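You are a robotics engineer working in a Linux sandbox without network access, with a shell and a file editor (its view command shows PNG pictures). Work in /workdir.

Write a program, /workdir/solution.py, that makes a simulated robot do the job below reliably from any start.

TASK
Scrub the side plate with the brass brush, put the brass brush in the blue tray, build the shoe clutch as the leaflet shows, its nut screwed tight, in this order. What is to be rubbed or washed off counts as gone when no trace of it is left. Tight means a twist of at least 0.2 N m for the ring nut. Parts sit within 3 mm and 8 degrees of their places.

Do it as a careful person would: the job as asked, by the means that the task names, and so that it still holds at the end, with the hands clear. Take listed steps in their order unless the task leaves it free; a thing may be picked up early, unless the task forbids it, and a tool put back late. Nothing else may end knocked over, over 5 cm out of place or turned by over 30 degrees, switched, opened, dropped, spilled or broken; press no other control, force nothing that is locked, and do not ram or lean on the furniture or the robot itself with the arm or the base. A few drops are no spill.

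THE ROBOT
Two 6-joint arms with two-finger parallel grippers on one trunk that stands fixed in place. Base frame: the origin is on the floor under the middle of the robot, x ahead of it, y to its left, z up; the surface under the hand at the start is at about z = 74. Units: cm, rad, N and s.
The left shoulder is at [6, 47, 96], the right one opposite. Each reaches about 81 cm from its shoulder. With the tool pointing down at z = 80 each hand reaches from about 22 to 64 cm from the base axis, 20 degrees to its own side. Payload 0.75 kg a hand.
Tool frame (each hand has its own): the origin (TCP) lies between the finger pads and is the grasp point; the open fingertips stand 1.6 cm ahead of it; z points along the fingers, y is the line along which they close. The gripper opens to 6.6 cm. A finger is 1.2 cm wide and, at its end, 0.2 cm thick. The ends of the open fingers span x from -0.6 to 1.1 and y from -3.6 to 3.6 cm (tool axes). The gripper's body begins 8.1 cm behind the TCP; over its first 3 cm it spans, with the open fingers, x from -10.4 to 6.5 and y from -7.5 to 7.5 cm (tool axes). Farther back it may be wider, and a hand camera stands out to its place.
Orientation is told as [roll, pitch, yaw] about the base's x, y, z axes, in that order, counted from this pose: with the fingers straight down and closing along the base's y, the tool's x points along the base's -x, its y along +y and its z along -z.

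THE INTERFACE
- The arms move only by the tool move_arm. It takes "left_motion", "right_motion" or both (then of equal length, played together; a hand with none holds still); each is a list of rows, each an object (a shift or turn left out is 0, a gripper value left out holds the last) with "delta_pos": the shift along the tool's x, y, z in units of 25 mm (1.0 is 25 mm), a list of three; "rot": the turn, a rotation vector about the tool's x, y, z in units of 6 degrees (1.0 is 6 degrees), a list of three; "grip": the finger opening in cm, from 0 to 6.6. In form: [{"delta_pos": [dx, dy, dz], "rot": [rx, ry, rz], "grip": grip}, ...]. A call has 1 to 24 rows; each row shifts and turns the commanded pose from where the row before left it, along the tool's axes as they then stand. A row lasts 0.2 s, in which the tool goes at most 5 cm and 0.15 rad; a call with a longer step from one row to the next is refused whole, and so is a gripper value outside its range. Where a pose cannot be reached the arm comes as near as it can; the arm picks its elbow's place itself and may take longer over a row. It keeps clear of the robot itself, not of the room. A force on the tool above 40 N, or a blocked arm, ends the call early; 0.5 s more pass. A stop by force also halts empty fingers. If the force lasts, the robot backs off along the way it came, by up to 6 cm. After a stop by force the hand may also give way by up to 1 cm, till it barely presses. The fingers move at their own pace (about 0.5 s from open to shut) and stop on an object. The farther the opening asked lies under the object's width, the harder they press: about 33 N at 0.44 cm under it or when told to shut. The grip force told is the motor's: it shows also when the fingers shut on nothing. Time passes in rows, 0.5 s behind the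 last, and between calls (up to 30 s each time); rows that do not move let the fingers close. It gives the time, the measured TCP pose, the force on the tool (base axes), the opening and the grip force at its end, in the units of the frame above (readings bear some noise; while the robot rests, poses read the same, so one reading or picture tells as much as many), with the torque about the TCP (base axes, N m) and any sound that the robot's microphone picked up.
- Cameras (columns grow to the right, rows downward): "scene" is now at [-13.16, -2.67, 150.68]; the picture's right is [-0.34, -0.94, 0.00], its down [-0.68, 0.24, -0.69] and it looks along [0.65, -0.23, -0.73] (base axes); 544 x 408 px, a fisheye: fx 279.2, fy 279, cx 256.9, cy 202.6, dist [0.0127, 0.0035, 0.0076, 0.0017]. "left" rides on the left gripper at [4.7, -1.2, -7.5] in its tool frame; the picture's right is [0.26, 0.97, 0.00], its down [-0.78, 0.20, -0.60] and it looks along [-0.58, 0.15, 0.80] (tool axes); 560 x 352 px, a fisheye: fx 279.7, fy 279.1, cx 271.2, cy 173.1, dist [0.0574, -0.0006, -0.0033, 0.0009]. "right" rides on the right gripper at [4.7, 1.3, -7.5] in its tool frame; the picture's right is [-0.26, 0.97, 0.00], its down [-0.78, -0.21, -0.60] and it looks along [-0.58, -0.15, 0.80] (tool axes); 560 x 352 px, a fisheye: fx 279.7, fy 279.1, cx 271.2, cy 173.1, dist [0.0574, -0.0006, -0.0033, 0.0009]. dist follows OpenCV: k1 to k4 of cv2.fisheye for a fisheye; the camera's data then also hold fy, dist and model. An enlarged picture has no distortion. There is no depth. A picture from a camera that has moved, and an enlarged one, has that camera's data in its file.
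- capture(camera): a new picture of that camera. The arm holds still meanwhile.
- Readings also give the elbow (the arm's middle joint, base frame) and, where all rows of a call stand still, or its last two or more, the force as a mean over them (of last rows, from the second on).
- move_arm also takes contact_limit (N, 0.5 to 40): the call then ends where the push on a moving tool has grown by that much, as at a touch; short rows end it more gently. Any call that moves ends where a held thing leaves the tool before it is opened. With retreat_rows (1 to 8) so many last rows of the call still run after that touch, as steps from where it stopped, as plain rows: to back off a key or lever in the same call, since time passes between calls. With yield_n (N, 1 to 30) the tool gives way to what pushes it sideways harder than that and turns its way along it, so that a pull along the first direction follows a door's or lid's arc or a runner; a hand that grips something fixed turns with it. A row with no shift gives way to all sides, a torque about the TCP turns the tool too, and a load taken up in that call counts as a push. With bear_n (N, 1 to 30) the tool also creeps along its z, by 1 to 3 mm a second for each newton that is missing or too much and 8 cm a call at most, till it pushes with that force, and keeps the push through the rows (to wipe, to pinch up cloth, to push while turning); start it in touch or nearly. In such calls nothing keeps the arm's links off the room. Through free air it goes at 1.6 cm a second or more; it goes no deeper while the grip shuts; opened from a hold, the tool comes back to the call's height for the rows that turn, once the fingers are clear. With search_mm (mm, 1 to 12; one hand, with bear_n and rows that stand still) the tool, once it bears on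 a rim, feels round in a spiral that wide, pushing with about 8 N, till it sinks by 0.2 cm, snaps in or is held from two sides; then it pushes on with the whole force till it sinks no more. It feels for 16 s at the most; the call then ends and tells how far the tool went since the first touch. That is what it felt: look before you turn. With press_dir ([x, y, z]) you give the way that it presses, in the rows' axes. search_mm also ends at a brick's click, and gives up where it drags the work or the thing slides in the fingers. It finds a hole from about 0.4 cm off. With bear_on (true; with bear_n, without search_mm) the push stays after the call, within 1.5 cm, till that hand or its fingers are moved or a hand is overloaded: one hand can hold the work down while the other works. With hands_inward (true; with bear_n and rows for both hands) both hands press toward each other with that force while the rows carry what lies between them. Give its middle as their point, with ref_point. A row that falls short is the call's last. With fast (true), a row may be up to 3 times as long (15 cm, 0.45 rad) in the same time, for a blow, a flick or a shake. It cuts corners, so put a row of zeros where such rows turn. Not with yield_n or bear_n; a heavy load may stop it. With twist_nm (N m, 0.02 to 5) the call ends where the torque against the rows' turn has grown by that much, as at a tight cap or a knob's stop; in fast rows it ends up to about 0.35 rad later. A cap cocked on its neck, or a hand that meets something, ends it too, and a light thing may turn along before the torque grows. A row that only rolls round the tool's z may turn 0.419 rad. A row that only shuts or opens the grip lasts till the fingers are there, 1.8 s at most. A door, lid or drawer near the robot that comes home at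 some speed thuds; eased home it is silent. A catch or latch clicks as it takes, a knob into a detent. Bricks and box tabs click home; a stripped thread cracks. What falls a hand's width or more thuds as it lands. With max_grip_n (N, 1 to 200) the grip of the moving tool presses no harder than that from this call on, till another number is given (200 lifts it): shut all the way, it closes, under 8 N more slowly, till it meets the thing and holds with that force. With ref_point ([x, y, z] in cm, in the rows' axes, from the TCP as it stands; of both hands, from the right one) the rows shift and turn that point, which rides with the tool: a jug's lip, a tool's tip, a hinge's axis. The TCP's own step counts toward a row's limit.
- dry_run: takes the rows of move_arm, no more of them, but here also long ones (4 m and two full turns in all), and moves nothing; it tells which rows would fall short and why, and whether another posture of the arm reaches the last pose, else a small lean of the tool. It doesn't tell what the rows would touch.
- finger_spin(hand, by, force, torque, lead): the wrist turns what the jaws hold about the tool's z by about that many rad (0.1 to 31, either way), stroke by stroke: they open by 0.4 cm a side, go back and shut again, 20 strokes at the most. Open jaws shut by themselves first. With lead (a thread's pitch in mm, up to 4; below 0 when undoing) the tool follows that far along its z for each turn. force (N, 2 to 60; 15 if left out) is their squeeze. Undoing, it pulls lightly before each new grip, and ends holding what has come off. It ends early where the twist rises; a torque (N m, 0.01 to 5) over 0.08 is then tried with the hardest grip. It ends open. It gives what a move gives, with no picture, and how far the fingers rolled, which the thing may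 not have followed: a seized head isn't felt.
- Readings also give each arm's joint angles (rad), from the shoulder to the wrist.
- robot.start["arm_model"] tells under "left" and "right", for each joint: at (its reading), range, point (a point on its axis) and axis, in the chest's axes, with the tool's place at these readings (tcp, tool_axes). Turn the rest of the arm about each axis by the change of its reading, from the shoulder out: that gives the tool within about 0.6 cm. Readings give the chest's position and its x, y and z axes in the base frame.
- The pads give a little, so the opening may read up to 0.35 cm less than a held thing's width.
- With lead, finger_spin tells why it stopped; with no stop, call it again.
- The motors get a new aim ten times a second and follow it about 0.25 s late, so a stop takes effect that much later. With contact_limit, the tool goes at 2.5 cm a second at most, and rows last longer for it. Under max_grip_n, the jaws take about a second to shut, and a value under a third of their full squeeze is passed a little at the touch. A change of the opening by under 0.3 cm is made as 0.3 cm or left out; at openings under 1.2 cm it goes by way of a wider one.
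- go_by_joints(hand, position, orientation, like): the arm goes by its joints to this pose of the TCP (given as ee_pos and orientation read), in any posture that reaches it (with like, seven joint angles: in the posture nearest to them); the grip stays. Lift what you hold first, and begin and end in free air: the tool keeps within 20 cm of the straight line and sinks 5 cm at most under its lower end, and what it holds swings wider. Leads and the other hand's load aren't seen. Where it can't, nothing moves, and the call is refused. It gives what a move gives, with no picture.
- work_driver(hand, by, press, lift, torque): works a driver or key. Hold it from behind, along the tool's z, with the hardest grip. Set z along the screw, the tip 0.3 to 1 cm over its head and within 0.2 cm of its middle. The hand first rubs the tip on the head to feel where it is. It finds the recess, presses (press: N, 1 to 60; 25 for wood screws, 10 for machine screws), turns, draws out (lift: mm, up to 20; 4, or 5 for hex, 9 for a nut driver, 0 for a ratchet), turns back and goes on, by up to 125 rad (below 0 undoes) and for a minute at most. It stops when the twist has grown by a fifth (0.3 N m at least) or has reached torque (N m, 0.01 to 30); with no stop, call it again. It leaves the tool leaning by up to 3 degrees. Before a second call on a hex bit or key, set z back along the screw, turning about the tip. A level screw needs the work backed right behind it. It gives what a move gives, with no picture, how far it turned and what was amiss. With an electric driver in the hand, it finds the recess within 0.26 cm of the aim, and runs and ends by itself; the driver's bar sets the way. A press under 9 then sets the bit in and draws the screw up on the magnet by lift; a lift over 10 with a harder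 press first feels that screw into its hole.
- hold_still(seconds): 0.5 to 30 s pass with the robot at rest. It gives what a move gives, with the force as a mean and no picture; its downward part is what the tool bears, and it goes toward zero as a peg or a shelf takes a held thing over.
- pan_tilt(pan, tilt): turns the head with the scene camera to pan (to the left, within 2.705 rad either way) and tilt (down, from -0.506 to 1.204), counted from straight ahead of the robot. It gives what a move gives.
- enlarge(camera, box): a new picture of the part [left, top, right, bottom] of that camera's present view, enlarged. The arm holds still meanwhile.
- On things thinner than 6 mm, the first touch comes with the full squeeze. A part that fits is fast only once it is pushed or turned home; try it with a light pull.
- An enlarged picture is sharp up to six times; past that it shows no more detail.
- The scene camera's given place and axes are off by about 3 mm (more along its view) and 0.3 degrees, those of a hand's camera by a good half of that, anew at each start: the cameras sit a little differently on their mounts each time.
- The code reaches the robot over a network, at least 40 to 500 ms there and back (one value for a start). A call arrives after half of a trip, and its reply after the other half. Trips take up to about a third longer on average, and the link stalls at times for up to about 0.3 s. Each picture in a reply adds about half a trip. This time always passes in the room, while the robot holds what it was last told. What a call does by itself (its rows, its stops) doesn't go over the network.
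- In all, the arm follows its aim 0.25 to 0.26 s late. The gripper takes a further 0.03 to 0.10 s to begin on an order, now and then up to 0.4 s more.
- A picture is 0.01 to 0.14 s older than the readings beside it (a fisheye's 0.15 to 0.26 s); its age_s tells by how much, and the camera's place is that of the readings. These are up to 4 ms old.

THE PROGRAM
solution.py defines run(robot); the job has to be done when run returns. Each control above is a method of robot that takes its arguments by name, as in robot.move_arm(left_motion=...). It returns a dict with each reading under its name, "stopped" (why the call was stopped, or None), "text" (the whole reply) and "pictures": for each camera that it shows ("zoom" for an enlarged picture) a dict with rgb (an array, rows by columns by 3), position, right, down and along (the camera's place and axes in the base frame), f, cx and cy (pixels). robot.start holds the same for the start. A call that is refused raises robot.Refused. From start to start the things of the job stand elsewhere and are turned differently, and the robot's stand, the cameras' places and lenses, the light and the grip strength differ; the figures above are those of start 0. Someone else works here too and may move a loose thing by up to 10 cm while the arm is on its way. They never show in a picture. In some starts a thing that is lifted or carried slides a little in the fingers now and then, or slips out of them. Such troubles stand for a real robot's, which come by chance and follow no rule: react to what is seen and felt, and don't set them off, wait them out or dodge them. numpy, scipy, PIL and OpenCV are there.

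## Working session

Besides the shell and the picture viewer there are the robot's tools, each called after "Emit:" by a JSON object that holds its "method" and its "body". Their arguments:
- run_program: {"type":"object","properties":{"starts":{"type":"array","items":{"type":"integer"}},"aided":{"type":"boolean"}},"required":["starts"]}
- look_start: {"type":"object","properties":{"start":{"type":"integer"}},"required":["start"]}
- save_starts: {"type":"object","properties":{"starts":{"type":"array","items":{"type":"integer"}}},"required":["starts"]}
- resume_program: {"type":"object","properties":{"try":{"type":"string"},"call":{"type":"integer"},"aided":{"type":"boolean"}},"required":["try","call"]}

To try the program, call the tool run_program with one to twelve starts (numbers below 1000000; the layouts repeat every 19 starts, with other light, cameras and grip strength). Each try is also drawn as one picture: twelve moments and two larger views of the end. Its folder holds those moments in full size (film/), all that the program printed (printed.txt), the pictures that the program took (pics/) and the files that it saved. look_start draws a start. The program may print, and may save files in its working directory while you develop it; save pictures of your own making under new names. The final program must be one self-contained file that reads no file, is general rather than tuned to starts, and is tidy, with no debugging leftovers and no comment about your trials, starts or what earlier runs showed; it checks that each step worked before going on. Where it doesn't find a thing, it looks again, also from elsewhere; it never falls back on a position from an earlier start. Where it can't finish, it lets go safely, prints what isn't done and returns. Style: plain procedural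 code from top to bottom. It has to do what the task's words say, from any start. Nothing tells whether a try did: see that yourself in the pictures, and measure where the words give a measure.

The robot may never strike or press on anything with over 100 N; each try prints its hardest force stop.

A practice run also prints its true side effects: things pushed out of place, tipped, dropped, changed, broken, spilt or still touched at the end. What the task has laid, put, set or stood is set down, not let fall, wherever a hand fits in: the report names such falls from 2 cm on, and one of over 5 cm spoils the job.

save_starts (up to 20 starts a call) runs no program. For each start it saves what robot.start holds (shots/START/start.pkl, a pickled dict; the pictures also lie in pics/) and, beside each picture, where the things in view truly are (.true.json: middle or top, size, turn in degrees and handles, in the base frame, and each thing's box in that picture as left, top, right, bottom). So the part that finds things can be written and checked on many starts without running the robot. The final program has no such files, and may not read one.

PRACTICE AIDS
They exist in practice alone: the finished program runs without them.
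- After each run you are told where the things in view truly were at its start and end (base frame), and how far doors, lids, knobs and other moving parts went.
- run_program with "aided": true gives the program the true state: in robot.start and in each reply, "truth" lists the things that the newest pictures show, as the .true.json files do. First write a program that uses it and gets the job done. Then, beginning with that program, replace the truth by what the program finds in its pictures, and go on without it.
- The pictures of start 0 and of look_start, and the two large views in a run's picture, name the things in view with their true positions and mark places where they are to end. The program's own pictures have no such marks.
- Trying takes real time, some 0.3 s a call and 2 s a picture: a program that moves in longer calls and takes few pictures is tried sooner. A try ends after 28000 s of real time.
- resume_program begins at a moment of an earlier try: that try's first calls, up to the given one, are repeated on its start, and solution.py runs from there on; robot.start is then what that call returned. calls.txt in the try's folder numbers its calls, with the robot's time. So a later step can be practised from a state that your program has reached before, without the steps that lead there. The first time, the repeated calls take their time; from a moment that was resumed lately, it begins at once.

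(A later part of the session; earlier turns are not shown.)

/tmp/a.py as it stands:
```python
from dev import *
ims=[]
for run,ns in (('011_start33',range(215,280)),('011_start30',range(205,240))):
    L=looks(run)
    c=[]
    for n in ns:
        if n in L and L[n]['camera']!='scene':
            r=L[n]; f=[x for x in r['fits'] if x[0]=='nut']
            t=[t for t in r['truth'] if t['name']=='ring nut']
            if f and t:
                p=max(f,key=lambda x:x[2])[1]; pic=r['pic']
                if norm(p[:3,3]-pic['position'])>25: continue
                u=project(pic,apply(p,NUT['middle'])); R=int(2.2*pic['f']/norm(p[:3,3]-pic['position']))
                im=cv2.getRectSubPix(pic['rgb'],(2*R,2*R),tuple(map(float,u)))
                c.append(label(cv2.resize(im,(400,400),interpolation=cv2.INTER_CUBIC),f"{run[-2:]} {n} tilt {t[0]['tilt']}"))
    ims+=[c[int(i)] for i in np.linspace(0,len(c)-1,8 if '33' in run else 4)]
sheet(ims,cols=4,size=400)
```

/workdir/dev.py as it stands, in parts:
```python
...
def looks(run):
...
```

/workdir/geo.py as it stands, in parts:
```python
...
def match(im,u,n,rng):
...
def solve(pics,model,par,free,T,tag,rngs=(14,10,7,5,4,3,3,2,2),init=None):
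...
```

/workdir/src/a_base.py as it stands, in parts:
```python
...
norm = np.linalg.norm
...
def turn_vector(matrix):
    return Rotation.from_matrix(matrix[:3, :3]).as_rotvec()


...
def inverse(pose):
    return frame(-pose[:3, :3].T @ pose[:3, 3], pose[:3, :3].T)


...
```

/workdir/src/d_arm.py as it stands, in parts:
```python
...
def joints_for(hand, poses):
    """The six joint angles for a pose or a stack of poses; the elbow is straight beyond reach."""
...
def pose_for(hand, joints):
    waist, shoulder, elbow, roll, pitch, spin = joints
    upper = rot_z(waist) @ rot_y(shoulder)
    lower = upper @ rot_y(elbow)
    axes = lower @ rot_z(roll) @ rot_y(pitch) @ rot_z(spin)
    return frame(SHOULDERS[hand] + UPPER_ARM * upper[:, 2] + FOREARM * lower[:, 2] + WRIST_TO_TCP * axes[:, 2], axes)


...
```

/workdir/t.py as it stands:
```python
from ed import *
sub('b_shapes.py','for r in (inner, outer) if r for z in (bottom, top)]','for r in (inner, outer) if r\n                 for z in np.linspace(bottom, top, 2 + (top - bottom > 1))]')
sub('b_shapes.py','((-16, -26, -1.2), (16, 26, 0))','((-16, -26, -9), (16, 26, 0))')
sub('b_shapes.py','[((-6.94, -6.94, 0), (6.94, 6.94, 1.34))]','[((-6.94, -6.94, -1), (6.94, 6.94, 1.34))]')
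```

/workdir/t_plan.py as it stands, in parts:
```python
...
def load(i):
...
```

View /workdir/v/a.png

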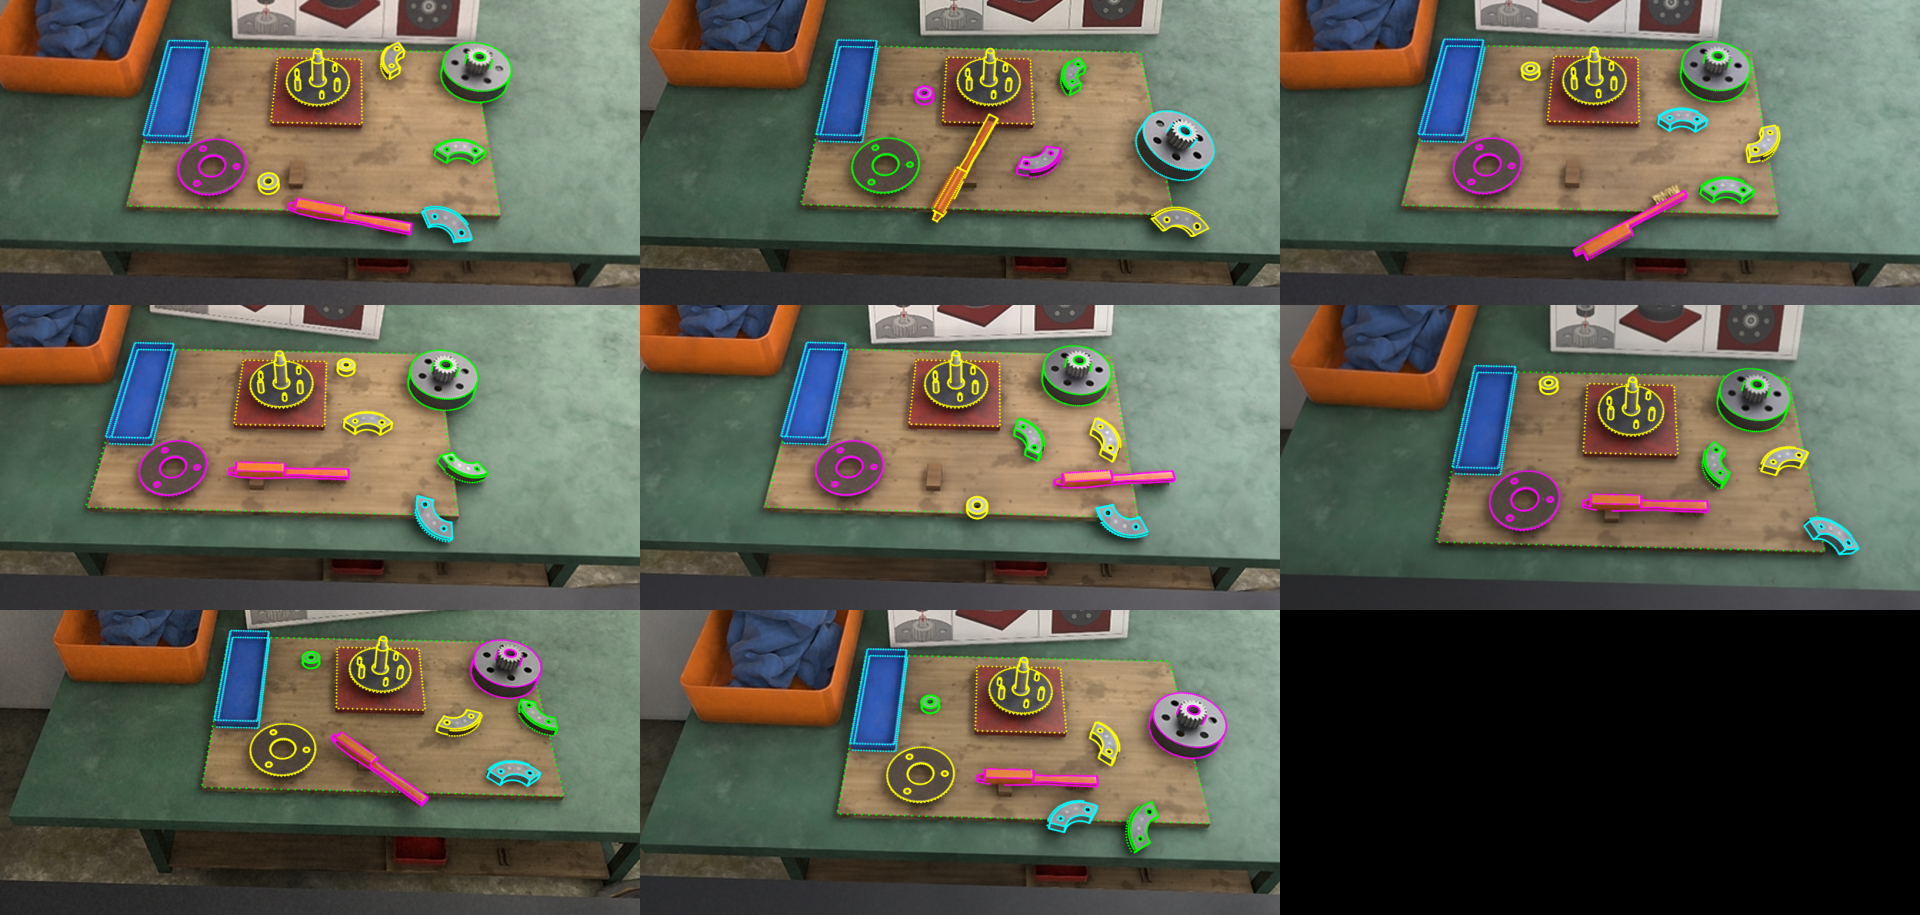

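```bash
cd /workdir; cp /tmp/a.py t.py; python3 t.py; grep -E "NUT|FAILED|plan_move|-> take|put_down|set_aside|survey \{" runs/011_start33/log.txt | awk -F'[[ ]' '$2>205 && $2<275' | sed -E "s/, \('drive plate.*//; s/survey \{.*'nut'/survey nut/" | cut -c1-190 | head -50
```

```text
[234 468]    -> survey nut: ([30.7, 13.2, 75.4], 91)} cpu0.8
[234 468] plan_move nut 2.5
[234 468]    -> plan_move left merit 1.26 p31f>p60 to [53.85 -2.46 84.4 ] yaw 71 goal True cpu4.2
[236 485] take FAILED the left arm did not get through: out of reach
[236 485] fit_nut FAILED the left arm did not get through: out of reach
[236 485] FAILED STEP nut Failed('the left arm did not get through: out of reach')
[246 494]    -> survey nut: ([30.7, 13.2, 75.4], 91)} cpu0.8
[253 494]    -> survey nut: ([30.7, 13.2, 75.4], 91)} cpu0.8
[253 494] plan_move nut 2.5
[253 494]    -> plan_move left merit 1.26 p29>p60f to [53.89 -2.44 85.6 ] yaw -109 goal True cpu4.1
[265 531]    -> take w 2.67 of 2.81 in hand d [-0.15  0.02  0.24] r [-0.  -0.3 -0.2] cpu1.4
[267 536]     NUT z13.79 [('ring nut', [52.3, -0.9, 89.7], -100.0, 178)
[269 540]     NUT z11.22 [('ring nut', [53.2, -1.6, 87.2], -99.0, 179)
[271 543]     NUT z10.38 [('ring nut', [53.1, -2.0, 86.3], -98.0, 180)
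[273 546]     NUT z10.11 [('ring nut', [53.2, -1.9, 86.0], -98.0, 180)
```

View /workdir/v/a.png

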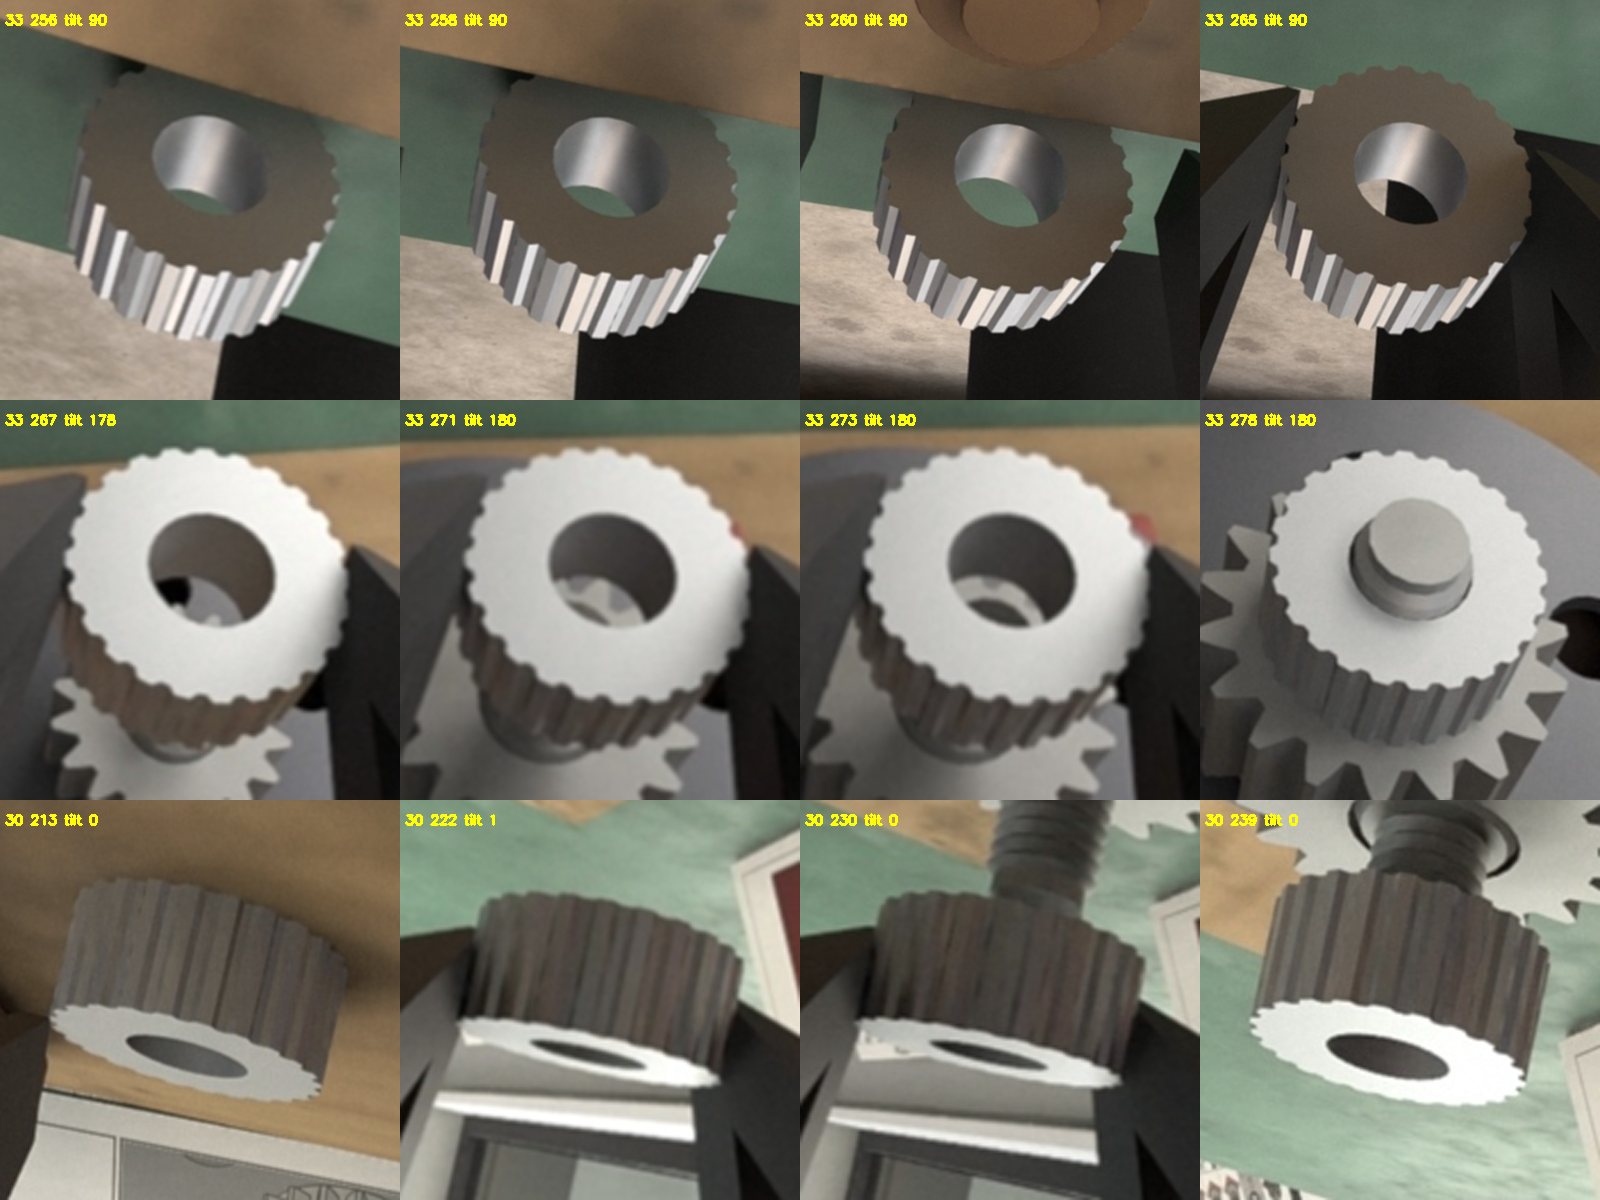

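```bash
cd /workdir; c(){ sed -E "s/ band \[.*//; s/, \('drive plate.*//; s/\(the readings.*//" | cut -c1-200; }; for s in 19 20 22 34 36 37; do echo "== $s"; sed -n '/^\[[0-9 ]*\] fit_drum/,$p' runs/011_start$s/log.txt | grep -E "plan_move .*merit|-> take|  !|STOP|FAILED STEP|OK " | c | head -9; done
```

```text
== 19
[89 96]    -> plan_move right merit 0.69 p60>p60 to [53.65  2.58 78.6 ] yaw 20 goal True cpu2.3
[100 112]    -> take w 3.94 of 4.0 in hand d [0.08 0.01 0.  ] r [ 0.1 -0.5 -0.1] cpu0.5
[109 127]   ! move_arm stopped in row 6 (right hand): the force on the tool passed its limit at 40 N 
[109 127]   move r 6 to [52.46  2.91 89.83] by [-0.4   0.01  0.09] err [ 0.16 -0.4  -0.91] dq -8 14 -11 -50 19 50 F [-6. -4. -1.] w3.94 e1.03 tz-0.24 g33.1 STOP
[109 127] FAILED STEP drum Failed('the right arm did not get through: stopped in row 6 (right hand): the force on the tool passed its limit at 40 N 
[112 132]   ! move_arm stopped in row 9 (right hand): the force on the tool passed its limit at 40 N 
[112 132]   move r 6 to [52.62  2.51 91.36] by [0.   0.   2.49] err [-0.09 -0.16 -2.41] dq -3 39* -6* -1* 9* -5* F [-5. -2. -1.] w3.94 e1.00 tz-0.26 g33.1 STOP
[113 135]   ! move_arm stopped in row 9 (right hand): the force on the tool passed its limit at 40 N 
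[113 135]   move r 6 to [52.53  2.35 91.62] by [0.   0.   2.67] err [-0.19 -0.34 -2.96] dq -4 39 14 32 -4 -50 F [-0. -0. -0.] w3.92 e1.00 tz-0.05 g33.3 STOP
== 20
[180 264]    -> plan_move right merit 1.12 p52>p60 to [53.26 -2.12 78.6 ] yaw 90 goal True cpu2.1
[189 291]    -> take w 3.92 of 4.0 in hand d [ 0.08  0.02 -0.06] r [-0.6 -0.3 -0.4] cpu0.7
[193 299]   ! move_arm stopped in row 6 (right hand): the held thing left the tool; the commanded pose is now the measured one 
[193 299]   move r 15 to [52.62 -2.36 92.57] by [ 9.96 26.58  9.49] err [ -9.67 -26.51  -2.15] dq -73* -214* 381* 428* 837* 731 F [1. 2. 0.] w0.00 e1.59 tz-0.02 g20.5 STOP
[193 299] FAILED STEP drum Failed('the drum has slipped out of the right hand')
[217 312]    -> plan_move right merit 1.06 p55>p60 to [53.26 -2.12 78.6 ] yaw 110 goal True cpu2.5
[226 339]    -> take w 3.92 of 4.0 in hand d [-0.04  0.02  0.  ] r [ 0.1  0.1 -0.4] cpu0.6
[246 382]   ! move_arm stopped in row 5 (right hand): the force on the tool passed its limit at 40 N 
[246 382]   move r 6 to [52.07 -2.4  89.41] by [ 0.05 -0.08  1.04] err [-0.01 -0.21 -1.04] dq -8 20* -7* -8* 21* -0* F [ 2.  1. -0.] w3.92 e1.23 tz-0.04 g31.0 STOP
== 22
[101 120]    -> plan_move right merit -1.13 p60>p60 to [ 57.95 -11.16  75.2 ] yaw -0 goal False cpu0.9
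[101 120]    -> plan_move right merit -0.09 p60>p60 to [ 57.95 -11.16  75.2 ] yaw -0 goal False cpu2.9
[110 134]    -> take w 3.9 of 4.0 in hand d [-0.16  0.02 -0.04] r [ 0.1 -1.   0.4] cpu0.6
[116 143]    -> plan_move right merit -1.12 p60>p60 to [ 57.95 -11.16  75.2 ] yaw -0 goal False cpu0.8
[116 143]    -> plan_move right merit -0.08 p60>p60 to [ 57.95 -11.16  75.2 ] yaw -0 goal False cpu2.8
[124 158]   ! move_arm stopped in row 9 (right hand): the force on the tool passed its limit at 40 N 
[124 158]   move r 8 to [ 57.11 -10.32  83.55] by [0. 0. 4.] err [-0.54 -0.46 -3.9 ] dq -0 68* -11* 11 -4 24 F [ 2.  2. -1.] w3.93 e1.30 tz-0.30 g30.9 STOP
[124 158] FAILED STEP drum Failed('the right arm did not get through: stopped in row 9 (right hand): the force on the tool passed its limit at 40 N 
[145 173]    -> plan_move right merit -1.14 p60>p60 to [ 57.95 -11.16  75.2 ] yaw -0 goal False cpu0.6
== 34
[183 214]    -> plan_move right merit -1.24 p60>p60 to [61.74 -6.92 75.2 ] yaw -90 goal False cpu0.8
[183 214]    -> plan_move right merit -0.33 p60>p60 to [61.77 -1.92 75.2 ] yaw -90 goal False cpu2.3
[193 233]   ! move_arm stopped in row 9 (right hand): the force on the tool passed its limit at 40 N 
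[193 233]   move r 8 to [61.51 -5.56 83.68] by [0. 0. 4.] err [-0.67 -0.58 -4.  ] dq -3 57* 9* 37 -2 -69 F [-0. -1. -0.] w3.92 e0.95 tz0.09 g32.7 STOP
[193 233] FAILED STEP drum Failed('the right arm did not get through: stopped in row 9 (right hand): the force on the tool passed its limit at 40 N 
[194 235]   ! move_arm stopped in row 9 (right hand): the force on the tool passed its limit at 40 N 
[194 235]   move r 8 to [60.84 -6.14 83.68] by [0. 0. 4.] err [-0.65 -0.42 -3.98] dq -1 61 4 37 -4 -62 F [-0. -0. -0.] w3.92 e0.97 tz0.01 g32.9 STOP
[195 238]   ! move_arm stopped in row 9 (right hand): the force on the tool passed its limit at 40 N 
[195 238]   move r 8 to [60.19 -6.56 83.7 ] by [0. 0. 4.] err [-0.68 -0.49 -3.96] dq -0 58 7 24 -8 -46 F [-7. -2.  1.] w3.92 e0.99 tz-0.20 g32.6 STOP
== 36
[150 167]    -> plan_move right merit 0.78 p60>p60 to [56.58 -0.57 78.6 ] yaw 1 goal True cpu2.2
[156 178] FAILED STEP drum Failed('the drum is not where it was seen')
[173 184]    -> plan_move right merit 0.76 p60>p60 to [56.6  -0.57 78.6 ] yaw 1 goal True cpu2.1
[182 199]    -> take w 3.92 of 4.0 in hand d [-0.07  0.08 -0.01] r [-0.  -1.1 -0. ] cpu0.8
[186 205]   ! move_arm stopped in row 5 (right hand): the force on the tool passed its limit at 40 N 
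[186 205]   move r 14 to [56.29 -1.29 92.49] by [-6.74 22.29 10.42] err [  6.18 -22.12 -10.25] dq -451 92* 203 351* 305 -628* F [2. 0. 0.] w3.92 e1.25 tz0.37 g23.2 STOP
[186 205] FAILED STEP drum Failed('the right arm did not get through: stopped in row 5 (right hand): the force on the tool passed its limit at 40 N 
[189 209]   ! move_arm stopped in row 7 (right hand): the force on the tool passed its limit at 40 N 
[189 209]   move r 8 to [ 62.43 -23.44  86.15] by [0. 0. 4.] err [-0.46 -0.09 -4.36] dq -0 81* 5 64* -9* -90* F [-1.  0. -1.] w3.92 e1.26 tz-0.03 g22.9 STOP
== 37
[116 144]    -> plan_move right merit 0.35 p60>p60 to [58.91  2.4  78.6 ] yaw -30 goal True cpu1.7
[125 159]    -> take w 3.94 of 4.0 in hand d [-0.11  0.01 -0.06] r [ 0.  -1.4 -0. ] cpu0.7
[129 166]   ! move_arm stopped in row 5 (right hand): the force on the tool passed its limit at 40 N 
[129 166]   move r 14 to [58.26  2.01 92.43] by [-3.08 19.   10.49] err [  2.35 -18.91 -10.8 ] dq -492 -33* 444 2322 178 -2784 F [ 3.  1. -0.] w3.94 e1.26 tz0.11 g21.1 STOP
[129 166] FAILED STEP drum Failed('the right arm did not get through: stopped in row 5 (right hand): the force on the tool passed its limit at 40 N 
[153 186]    -> plan_move right merit 0.32 p60>p60 to [58.91  2.4  78.6 ] yaw -30 goal True cpu1.6
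[161 202]   ! move_arm stopped in row 10 (right hand): the force on the tool passed its limit at 40 N 
[161 202]   move r 8 to [ 62.79 -12.57  83.75] by [0. 0. 4.] err [-0.48 -0.3  -3.92] dq 1 66* -4* 38 -10 -72 F [ 0. -0. -0.] w3.92 e1.10 tz0.41 g20.8 STOP
[161 202] FAILED STEP drum Failed('the right arm did not get through: stopped in row 10 (right hand): the force on the tool passed its limit at 40 N 
```

```bash
cd /workdir; c(){ sed -E "s/ band \[.*//; s/, \('drive plate.*//; s/\(the readings.*//" | cut -c1-200; }; for s in 19 30; do echo "== $s"; sed -n '/^\[[0-9 ]*\] fit_drum/,$p' runs/011_start$s/log.txt | sed -n '/-> take/,$p' | grep -E "move|  !|misfit|FAILED STEP|OK " | c | head -32; done
```

```text
== 19
[101 115]   move l 10 to [39.04 11.58 93.12] by [ 11.14 -32.42  -4.45] err [-0.44 -0.34  0.26] dq -17* -4 -4* 18* 9 -23* F [-7.  8. -0.] w6.61 e1.53 tz0.01 g0.1 
[105 123]   move r 11 to [53.4   1.89 92.6 ] by [-3.61 24.57 10.03] err [-0.05  0.05 -0.08] dq 2* 1* -1* -14 -2 12 F [-14. -11.  -3.] w3.94 e0.99 tz0.12 g33.3 
[107 125]   move r 6 to [52.67  2.86 89.59] by [-0.68  0.92 -2.93] err [0.19 0.04 0.15] dq -2 3 -10* -4* 3 4* F [ 1.  0. -1.] w3.94 e1.01 tz0.24 g33.1 
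[108 125]     misfit z10.40 [ 0.32  0.03 -0.11] r [0.5 1.  0.1]
[109 127]   ! move_arm stopped in row 6 (right hand): the force on the tool passed its limit at 40 N 
[109 127]   move r 6 to [52.46  2.91 89.83] by [-0.4   0.01  0.09] err [ 0.16 -0.4  -0.91] dq -8 14 -11 -50 19 50 F [-6. -4. -1.] w3.94 e1.03 tz-0.24 g33.1 STOP
[109 127] FAILED STEP drum Failed('the right arm did not get through: stopped in row 6 (right hand): the force on the tool passed its limit at 40 N 
[111 130]   move l 3 to [38.21 11.98 97.33] by [-0.83  0.81  3.8 ] err [-0.11  0.18  0.25] dq 2 -10* 6 -2 2* 2 F [ 0. -1. -7.] w6.61 e1.50 tz-0.01 g0.0 
[112 132]   ! move_arm stopped in row 9 (right hand): the force on the tool passed its limit at 40 N 
[112 132]   move r 6 to [52.62  2.51 91.36] by [0.   0.   2.49] err [-0.09 -0.16 -2.41] dq -3 39* -6* -1* 9* -5* F [-5. -2. -1.] w3.94 e1.00 tz-0.26 g33.1 STOP
[113 135]   ! move_arm stopped in row 9 (right hand): the force on the tool passed its limit at 40 N 
[113 135]   move r 6 to [52.53  2.35 91.62] by [0.   0.   2.67] err [-0.19 -0.34 -2.96] dq -4 39 14 32 -4 -50 F [-0. -0. -0.] w3.92 e1.00 tz-0.05 g33.3 STOP
[114 137]   ! move_arm stopped in row 9 (right hand): the force on the tool passed its limit at 40 N 
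[114 137]   move r 6 to [52.34  2.01 91.79] by [0.   0.   3.13] err [-0.04 -0.34 -3.18] dq -5 45 11 35 -9 -49 F [1. 2. 0.] w3.92 e0.98 tz0.05 g33.2 STOP
[116 140]   move r 3 to [51.41 -0.85 91.34] by [-0.95 -2.59  2.65] err [0.18 0.06 1.96] dq -2* -30 4* 22* -6 -16* F [14. 12. -4.] w4.70 e1.12 tz-0.14 g0.1 
[117 143]   move l 10 to [28. 44. 98.] by [-10.1   31.85   0.35] err [ 0.1   0.13 -0.05] dq 12* 3 -0* -6* -3 20* F [ 9. -0.  1.] w6.61 e2.07 tz0.05 g0.0 
[118 147]   move r 14 to [ 28. -44.  98.] by [-23.55 -43.18   4.68] err [-0.57  0.25  0.75] dq -11 -59 19 29* -7 -8* F [8. 1. 1.] w4.70 e2.07 tz-0.06 g0.1 
[124 147] FAILED STEP drum Failed('the holder is not clear to see')
[130 147] FAILED STEP drum Failed('the holder is not clear to see')
== 30
[173 203]   move l 12 to [39.7   7.38 93.  ] by [ 12.25 -37.    -5.02] err [-0.66 -0.54 -0.59] dq -23* 13* -2* 22 1* -34 F [-6.  9.  0.] w6.61 e1.33 tz0.02 g0.1 
[177 213]   move r 14 to [53.15 -2.63 92.41] by [-2.04 27.13  9.66] err [-0.15 -0.01 -0.4 ] dq 1* 3* 4* 3* -1* -9 F [-6. -6. -0.] w3.92 e1.23 tz-0.30 g32.8 
[179 215]   move r 5 to [52.2  -1.98 90.1 ] by [-0.79  0.66 -1.92] err [0.08 0.05 0.05] dq 0 3 -7* 9 4 -1* F [-2.  1.  0.] w3.92 e1.21 tz-0.24 g32.9 
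[180 215]     misfit z10.40 [0.02 0.24 0.12] r [ 0.3  0.  -0.4]
[181 218]   move r 6 to [52.27 -2.17 90.02] by [-0.02 -0.23 -0.12] err [-0.02 -0.04 -0.31] dq -1 3 2 -0 -5 -3 F [ 0.  1. -2.] w3.92 e1.22 tz-0.14 g33.0 
[182 218]     misfit z10.40 [-0.06 -0.09 -0.37] r [-0.4  0.1  0.1]
[183 219]   move r 4 to [52.25 -2.2  88.49] by [ 0.    0.   -1.23] err [0.05 0.08 0.39] dq 0 -5 -2 -3 0 4 F [ 0.  1. -0.] w3.92 e1.23 tz-0.29 g33.0 
[184 219]     misfit z8.80 [-0.   -0.    0.51] r [-0.2 -0.2  0.1]
[185 221]   move r 3 to [52.31 -2.13 88.07] by [ 0.02 -0.01 -0.81] err [-0.02  0.04  0.38] dq -1* -8 6 -15 -6 14 F [-1.  0. -0.] w3.92 e1.23 tz-0.25 g33.2 
[186 221]     misfit z8.80 [0.02 0.11 0.1 ] r [ 0.4 -0.4  0.3]
[187 223]   move r 6 to [52.3  -2.09 86.58] by [ 0.    0.   -1.86] err [ 0.12 -0.04  1.09] dq -0 -18 6 -14 6* 4 F [-2. -2.  4.] w3.95 e1.24 tz0.11 g33.1 
[188 223]     misfit z7.04 [0.09 0.06 1.14] r [0.1 0.3 0.5]
[189 225]   move r 5 to [52.31 -2.17 86.23] by [-0.11 -0.03 -1.45] err [-0.04 -0.12  0.34] dq -0* -9 9 -9 2 10 F [-4. -6.  1.] w3.92 e1.25 tz0.12 g33.4 
[190 225]     misfit z7.04 [-0.06 -0.12  0.09] r [0.1 0.6 0. ]
[191 227]   move r 6 to [52.27 -2.28 84.63] by [ 0.    0.   -1.93] err [0.15 0.08 0.98] dq -0 -14 2* -14 6 4 F [-8. -8.  4.] w3.92 e1.25 tz0.04 g33.5 
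[192 227]     misfit z5.20 [-0.06 -0.06  1.  ] r [-0.5  3.1  0.2]
[193 229]   move r 4 to [52.25 -2.17 84.24] by [-0.16  0.03 -1.37] err [ 0.03 -0.06  0.42] dq -3 -11 7* -5 -5 2 F [-2. -1.  1.] w3.92 e1.27 tz-0.02 g33.2 
[194 229]     misfit z5.20 [-0.07 -0.05  0.18] r [-0.4  2.2  0.3]
[195 231]   move r 6 to [52.29 -2.23 82.68] by [ 0.   -0.   -1.98] err [0.07 0.03 0.53] dq -1 -10 4* -7 -1 -1 F [-12. -14.   4.] w3.92 e1.27 tz-0.05 g33.3 
[196 231]     misfit z3.40 [-0.03 -0.06  0.6 ] r [-0.3  1.6  0.5]
[197 232]   move r 3 to [52.28 -2.15 82.27] by [-0.08  0.06 -0.94] err [ 0.1  -0.02  0.72] dq -2 -15 6 -4 -2 2 F [-10. -11.   5.] w3.92 e1.27 tz-0.17 g32.8 
[198 232]     misfit z3.40 [0.04 0.03 0.44] r [0.2 1.2 0.1]
[199 234]   move r 2 to [52.38 -2.16 82.55] by [ 0.   -0.   -0.44] err [0.01 0.   0.17] dq -0 -4 1 3 -2 -4 F [ -9. -10.   2.] w3.92 e1.26 tz-0.03 g33.5 
[200 234]     misfit z3.40 [0.01 0.02 0.04] r [0.2 1.2 0.1]
[202 236]   move r 3 to [49.31 -2.73 84.99] by [-3.12 -1.    1.74] err [0.21 0.57 1.92] dq 1 -24* -9* -12* 0 2 F [ 7. 11. -9.] w5.32 e1.39 tz0.26 g0.0 
[203 236]     misfit z3.40 [ 0. -0. -0.] r [ 0. -0.  0.]
[203 236] OK drum
[204 240]   move l 12 to [28. 44. 98.] by [-11.8   37.26   5.96] err [-0.04  0.01  0.26] dq 16* -14* 1* -18 -2* 29* F [ 7. -2.  1.] w6.61 e2.12 tz-0.02 g0.1 
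[205 244]   move r 18 to [ 28. -44.  98.] by [-21.47 -41.79  11.06] err [-0.22 -0.5   0.82] dq -3* -48 7 -20 0 20* F [8. 1. 3.] w5.32 e2.09 tz0.04 g0.0 
[211 244] plan_move nut 2.5
[211 244]    -> plan_move left merit 1.19 p52>p54 to [53.89 -2.3  84.4 ] yaw -30 goal True cpu4.7
[212 255]   move l 17 to [50.83  8.88 79.79] by [ 22.96 -35.12 -18.41] err [-0.52 -0.76 -0.4 ] dq -19* 16* -8* 16 15 -28* F [-6.  7.  6.] w4.31 e1.49 tz-0.07 g0.0 
```

```bash
cd /workdir; cat > t.py <<'E'
from dev import *
import re,os
def states(run):
    S={}; f=open(f'runs/{run}/looks.pkl','rb')
    while True:
        try: r=pickle.load(f)
        except EOFError: break
        if 'pic' in r: S[r['n']]=r['state']
    return S
def jac(hand,q):
    T=pose_for(hand,q); J=[]
    for k in range(6):
        d=q.copy(); d[k]+=1e-5; U=pose_for(hand,d); J.append(np.r_[(U-T)[:3,3]/100,turn_vector(U@inverse(T))]/1e-5)
    return np.array(J).T
D=[]
for run in sorted(os.listdir('runs')):
    if not run.startswith(('011','010')): continue
    S=states(run)
    for l in open(f'runs/{run}/log.txt'):
        m=re.match(r'\[(\d+) \d+\]   move (.) (\d+) .* F \[(.*?)\] w',l)
        if not m: continue
        n=int(m[1]); h='left' if m[2]=='l' else 'right'; F=np.array(m[4].split(),float)
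        if 'STOP' in l:
            k=max(k for k in S if k<n); a=S[k]['arms'][h]
            if a['holds']=='drum' or 1: print(run,n,k,a['holds'],joints_for(h,a['read']).round(2),re.search(r'by \[.*?\]',l)[0]) if 'force' in prev else 0
        elif n+1 in S:
            a=S[n+1]['arms'][h]; D.append((run,h,joints_for(h,a['read']),a['way'],F,a['holds'],int(m[3])))
        prev=l
    else: pass
pickle.dump(D,open('/tmp/D.pkl','wb'))
E
sed -i 's/^        if not m: continue/        if not m: prev=l; continue/' t.py; python3 t.py; cat > t2.py <<'E'
from dev import *
exec(open('t.py').read().split('D=[]')[0])
D=pickle.load(open('/tmp/D.pkl','rb'))
free=[d for d in D if d[5] is None and d[6]>=2]
for lam in (0,0.005,0.01,0.02,0.04):
    A=[];b=[]
    for run,h,q,way,F,_,n in free:
        J=jac(h,q); M=np.linalg.solve(J@J.T+lam**2*np.eye(6),J)
        A.append(M[:3]*way); b.append(F)
    A=np.vstack(A);b=np.concatenate(b); x=np.linalg.lstsq(A,b,rcond=None)[0]; print(lam,len(free),x,np.std(b),np.std(b-A@x))
for d in D:
    if d[5]=='drum' and d[6]>=2 and norm(d[4])>15: print(d[0],d[2],d[3],d[4])
print(sorted(round(d[2][4],2) for d in D if d[5]=='drum')[::6])
E
python3 t2.py | head -40
```

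```text
010_start11 447 445 drum [ 0.88  0.92  1.07 -0.92  0.51  1.2 ] by [-12.55 -10.1   -6.98]
010_start11 449 445 drum [ 0.88  0.92  1.07 -0.92  0.51  1.2 ] by [-12.24  -9.65  -8.8 ]
010_start11 451 445 drum [ 0.88  0.92  1.07 -0.92  0.51  1.2 ] by [-11.99  -9.4  -12.  ]
010_start16 465 464 None [-1.04  0.68  1.9   1.34  0.41 -1.61] by [ 1.49 -0.31 -1.58]
010_start16 467 466 None [-1.04  0.71  1.88  1.38  0.41 -1.64] by [ 0.93  0.43 -1.25]
010_start16 483 482 None [-1.06  0.7   1.85  1.21  0.49 -1.58] by [ 1.25 -0.25 -1.72]
010_start16 501 500 None [-1.07  0.7   1.85  1.21  0.49 -1.58] by [ 1.42 -0.2  -1.95]
010_start2 302 301 None [-0.36  1.02  1.96 -1.8   1.62 -1.46] by [ 2.94 -4.33 -1.61]
010_start3 543 542 None [-0.96  0.53  2.23  1.83  0.38 -2.1 ] by [ 1.15 -0.2  -1.92]
010_start3 545 544 None [-0.96  0.58  2.21  1.94  0.38 -2.2 ] by [ 0.72  0.55 -0.75]
010_start3 547 546 None [-0.96  0.58  2.21  1.94  0.38 -2.21] by [ 0.86  0.6  -0.64]
010_start3 561 560 None [-1.01  0.57  2.14  1.45  0.47 -1.96] by [ 1.41  0.1  -1.72]
010_start3 563 562 None [-1.02  0.59  2.13  1.5   0.48 -2.  ] by [ 1.12  0.49 -1.24]
010_start3 565 564 None [-1.03  0.6   2.13  1.52  0.49 -2.  ] by [ 1.2   0.64 -1.2 ]
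010_start4 394 393 drum [ 0.24  1.2   0.89  1.1   1.15 -1.92] by [-4.98 20.06 10.79]
010_start4 395 393 drum [ 0.24  1.2   0.89  1.1   1.15 -1.92] by [0.  0.  2.5]
010_start4 396 393 drum [ 0.24  1.2   0.89  1.1   1.15 -1.92] by [0.  0.  2.5]
010_start4 397 393 drum [ 0.24  1.2   0.89  1.1   1.15 -1.92] by [0.  0.  2.5]
010_start4 415 414 drum [ 0.3   0.95  1.37  1.47  0.68 -2.03] by [-3.64 20.57  9.44]
010_start4 446 444 drum [ 0.95  1.03  0.87 -0.93  0.66 -1.86] by [-14.07  -8.49  -7.95]
010_start4 447 444 drum [ 0.95  1.03  0.87 -0.93  0.66 -1.86] by [0. 0. 1.]
010_start4 448 444 drum [ 0.95  1.03  0.87 -0.93  0.66 -1.86] by [0. 0. 1.]
010_start6 314 312 shoe 3 [-0.69  1.34  0.7  -2.13  0.27  1.85] by [-17.06  -7.06  -2.34]
010_start6 417 415 plate [ 0.81  1.21  0.63 -0.6   1.15  1.84] by [-12.17  12.67  -7.08]
010_start8 454 453 None [-0.66  0.64  1.98 -1.34  0.43  2.52] by [ 0.19 -1.31 -1.78]
010_start8 456 455 None [-0.66  0.67  1.95 -1.41  0.42  2.57] by [-0.61 -0.67 -1.31]
010_start8 458 457 None [-0.66  0.67  1.95 -1.4   0.42  2.57] by [-0.65 -0.68 -1.3 ]
010_start8 472 471 None [-0.64  0.65  1.95 -1.26  0.47  2.49] by [ 0.11 -1.19 -1.79]
010_start8 474 473 None [-0.64  0.68  1.94 -1.29  0.46  2.51] by [-0.25 -0.87 -1.27]
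010_start8 476 475 None [-0.64  0.68  1.93 -1.31  0.46  2.54] by [-0.53 -0.68 -1.29]
010_start8 490 489 None [-0.62  0.66  1.93 -1.22  0.5   2.51] by [-0.15 -1.26 -1.71]
010_start8 492 491 None [-0.62  0.69  1.92 -1.28  0.49  2.54] by [-0.75 -0.73 -1.29]
010_start8 494 493 None [-0.62  0.69  1.91 -1.25  0.5   2.53] by [-0.79 -0.77 -1.29]
011_start19 109 108 drum [ 0.7   0.99  1.01  1.18  0.43 -1.48] by [-0.4   0.01  0.09]
011_start19 112 108 drum [ 0.7   0.99  1.01  1.18  0.43 -1.48] by [0.   0.   2.49]
011_start19 113 108 drum [ 0.7   0.99  1.01  1.18  0.43 -1.48] by [0.   0.   2.67]
011_start19 114 108 drum [ 0.7   0.99  1.01  1.18  0.43 -1.48] by [0.   0.   3.13]
011_start20 246 244 drum [ 0.63  0.9   1.25  1.49  0.47 -1.87] by [ 0.05 -0.08  1.04]
011_start20 249 244 drum [ 0.63  0.9   1.25  1.49  0.47 -1.87] by [0.   0.   2.55]
011_start20 250 244 drum [ 0.63  0.9   1.25  1.49  0.47 -1.87] by [0.   0.   2.65]
011_start20 251 244 drum [ 0.63  0.9   1.25  1.49  0.47 -1.87] by [0.   0.   2.74]
011_start22 124 122 None [ 0.78  1.07  1.29 -1.83  0.53  2.24] by [0. 0. 4.]
011_start22 153 151 None [ 0.46  1.04  1.33  1.98  0.46 -2.3 ] by [0. 0. 4.]
011_start22 182 180 None [0.44 1.07 1.21 1.48 0.53 1.21] by [0. 0. 4.]
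011_start22 183 180 None [0.44 1.07 1.21 1.48 0.53 1.21] by [0. 0. 4.]
011_start22 184 180 None [0.44 1.07 1.21 1.48 0.53 1.21] by [0. 0. 4.]
011_start34 193 191 None [ 0.52  1.23  0.92  1.51  0.45 -1.85] by [0. 0. 4.]
011_start34 194 191 None [ 0.52  1.23  0.92  1.51  0.45 -1.85] by [0. 0. 4.]
011_start34 195 191 None [ 0.52  1.23  0.92  1.51  0.45 -1.85] by [0. 0. 4.]
011_start34 196 191 None [ 0.52  1.23  0.92  1.51  0.45 -1.85] by [0. 0. 4.]
011_start34 238 236 None [ 0.76  1.13  1.14 -1.93  0.44  2.1 ] by [0. 0. 4.]
011_start34 239 236 None [ 0.76  1.13  1.14 -1.93  0.44  2.1 ] by [0. 0. 4.]
011_start36 57 55 plate [-0.86  1.35  0.23  0.25  0.95  0.07] by [-12.07  20.07  -7.72]
011_start36 186 185 drum [ 0.18  1.02  1.26  1.56  0.7  -2.06] by [-6.74 22.29 10.42]
011_start36 189 185 drum [ 0.18  1.02  1.26  1.56  0.7  -2.06] by [0. 0. 4.]
011_start36 190 185 drum [ 0.18  1.02  1.26  1.56  0.7  -2.06] by [0. 0. 4.]
011_start37 129 128 drum [ 0.33  1.02  1.27  1.65  0.54 -2.  ] by [-3.08 19.   10.49]
011_start37 161 159 None [ 0.39  1.16  1.08  1.65  0.53 -1.98] by [0. 0. 4.]
011_start37 162 159 None [ 0.39  1.16  1.08  1.65  0.53 -1.98] by [0. 0. 4.]
011_start37 163 159 None [ 0.39  1.16  1.08  1.65  0.53 -1.98] by [0. 0. 4.]
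011_start37 164 159 None [ 0.39  1.16  1.08  1.65  0.53 -1.98] by [0. 0. 4.]
011_start37 187 185 None [ 0.41  1.07  1.28  1.9   0.48 -2.21] by [0. 0. 4.]
0 1641 [-0.14 -1.86 -1.03 -0.02 -0.02 -0.03] 7.854368611861469 2.284799805802933
0.005 1641 [-0.14 -1.86 -1.04 -0.02 -0.02 -0.03] 7.854368611861469 2.276320787226065
0.01 1641 [-0.14 -1.87 -1.06 -0.02 -0.03 -0.03] 7.854368611861469 2.253513981792458
0.02 1641 [-0.14 -1.89 -1.12 -0.04 -0.07 -0.02] 7.854368611861469 2.191087396311653
0.04 1641 [-0.14 -1.97 -1.33 -0.1  -0.16  0.02] 7.854368611861469 2.1417398371012575
010_start11 [ 0.54  1.    1.05 -0.57  1.23  2.05] [-1. -1. -1.  1.  1. -1.] [  8.   4. -14.]
010_start11 [ 0.88  0.92  1.07 -0.92  0.51  1.2 ] [ 1.  1.  1. -1. -1.  1.] [-1. -6. 16.]
010_start4 [ 0.24  1.2   0.89  1.1   1.15 -1.92] [-1. -1.  1. -1.  1.  1.] [ 24.   6. -16.]
010_start4 [ 0.3   0.95  1.37  1.47  0.68 -2.03] [ 1. -1.  1. -1.  1.  1.] [ 15.   5. -17.]
010_start4 [0.41 0.92 1.43 1.37 0.85 0.99] [ 1. -1.  1. -1.  1.  1.] [ 14.   6. -17.]
010_start7 [ 0.54  0.97  1.1  -0.47  1.49  2.44] [-1. -1. -1.  1.  1. -1.] [ 16.   9. -14.]
011_start19 [ 0.25  0.86  1.59  1.89  0.63 -2.44] [-1. -1.  1. -1. -1.  1.] [ 13.   3. -17.]
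011_start19 [ 0.67  0.95  0.99  1.13  0.51 -1.37] [ 1.  1. -1. -1. -1.  1.] [-14. -11.  -3.]
011_start20 [ 0.84  0.78  1.62 -0.93  1.23  2.47] [-1. -1.  1.  1.  1. -1.] [  8.   8. -15.]
011_start20 [ 0.86  0.66  1.94 -1.35  0.96  2.62] [-1. -1.  1.  1.  1. -1.] [  7.   8. -16.]
011_start22 [ 0.33  0.87  1.58  1.89  0.56 -2.33] [ 1. -1.  1. -1. -1.  1.] [ 14.   5. -19.]
011_start23 [ 0.34  0.91  1.49  1.87  0.57 -2.27] [ 1. -1.  1. -1. -1.  1.] [ 14.   5. -19.]
011_start23 [ 0.68  0.96  0.96  1.07  0.52 -1.31] [ 1.  1. -1. -1. -1.  1.] [-15. -12.  -3.]
011_start23 [ 0.65  1.12  0.98  1.44  0.53 -1.75] [ 1.  1. -1.  1. -1. -1.] [-14. -12.   4.]
011_start24 [ 0.3   0.76  1.69  1.61  0.62 -2.1 ] [ 1. -1.  1. -1. -1.  1.] [  9.   4. -17.]
011_start25 [ 0.1   0.9   1.51  1.81  0.67 -2.31] [-1. -1.  1. -1. -1.  1.] [ 15.   2. -17.]
011_start25 [ 0.49  0.84  1.18  1.25  0.53 -1.49] [ 1.  1. -1. -1. -1.  1.] [-16.  -8.  -3.]
011_start26 [-0.03  0.73  1.86  1.43  0.96 -2.5 ] [ 1. -1.  1. -1.  1.  1.] [ 11.  -0. -16.]
011_start26 [ 0.93  0.94  1.32 -1.66  0.63  2.02] [-1.  1. -1. -1.  1.  1.] [-12. -14.   2.]
011_start26 [ 0.93  0.99  1.31 -1.7   0.64  2.07] [-1.  1. -1. -1.  1.  1.] [-13. -14.   4.]
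011_start30 [ 0.67  0.95  1.29 -1.05  1.14  2.23] [-1. -1.  1.  1.  1. -1.] [ 11.  10. -14.]
011_start30 [ 0.95  1.05  1.27 -2.    0.61  2.31] [ 1.  1. -1. -1.  1.  1.] [-12. -14.   4.]
011_start30 [ 0.96  1.07  1.27 -2.05  0.65  2.37] [ 1.  1. -1. -1.  1.  1.] [-10. -11.   5.]
011_start33 [ 0.23  0.89  1.51  1.67  0.69 -2.27] [ 1. -1.  1. -1. -1.  1.] [ 13.   3. -18.]
011_start33 [ 0.88  0.83  1.23 -1.31  0.45  1.59] [-1.  1. -1.  1. -1. -1.] [-12. -12.  -2.]
011_start36 [ 0.18  1.02  1.26  1.56  0.7  -2.05] [ 1. -1.  1. -1. -1.  1.] [ 17.   3. -17.]
011_start36 [ 0.33  0.8   1.72  1.95  0.65 -2.47] [ 1. -1.  1.  1. -1. -1.] [ 11.   3. -17.]
011_start37 [ 0.34  1.02  1.27  1.65  0.53 -2.  ] [ 1. -1.  1. -1. -1.  1.] [ 16.   6. -16.]
011_start37 [ 0.39  1.11  1.07  1.51  0.54 -1.88] [ 1.  1. -1.  1. -1. -1.] [-14.  -6.   0.]
[np.float64(0.43), np.float64(0.46), np.float64(0.47), np.float64(0.48), np.float64(0.49), np.float64(0.5), np.float64(0.51), np.float64(0.53), np.float64(0.54), np.float64(0.55), np.float64(0.61), np.float64(0.62), np.float64(0.65), np.float64(0.68), np.float64(0.79), np.float64(0.96), np.float64(1.49)]
```

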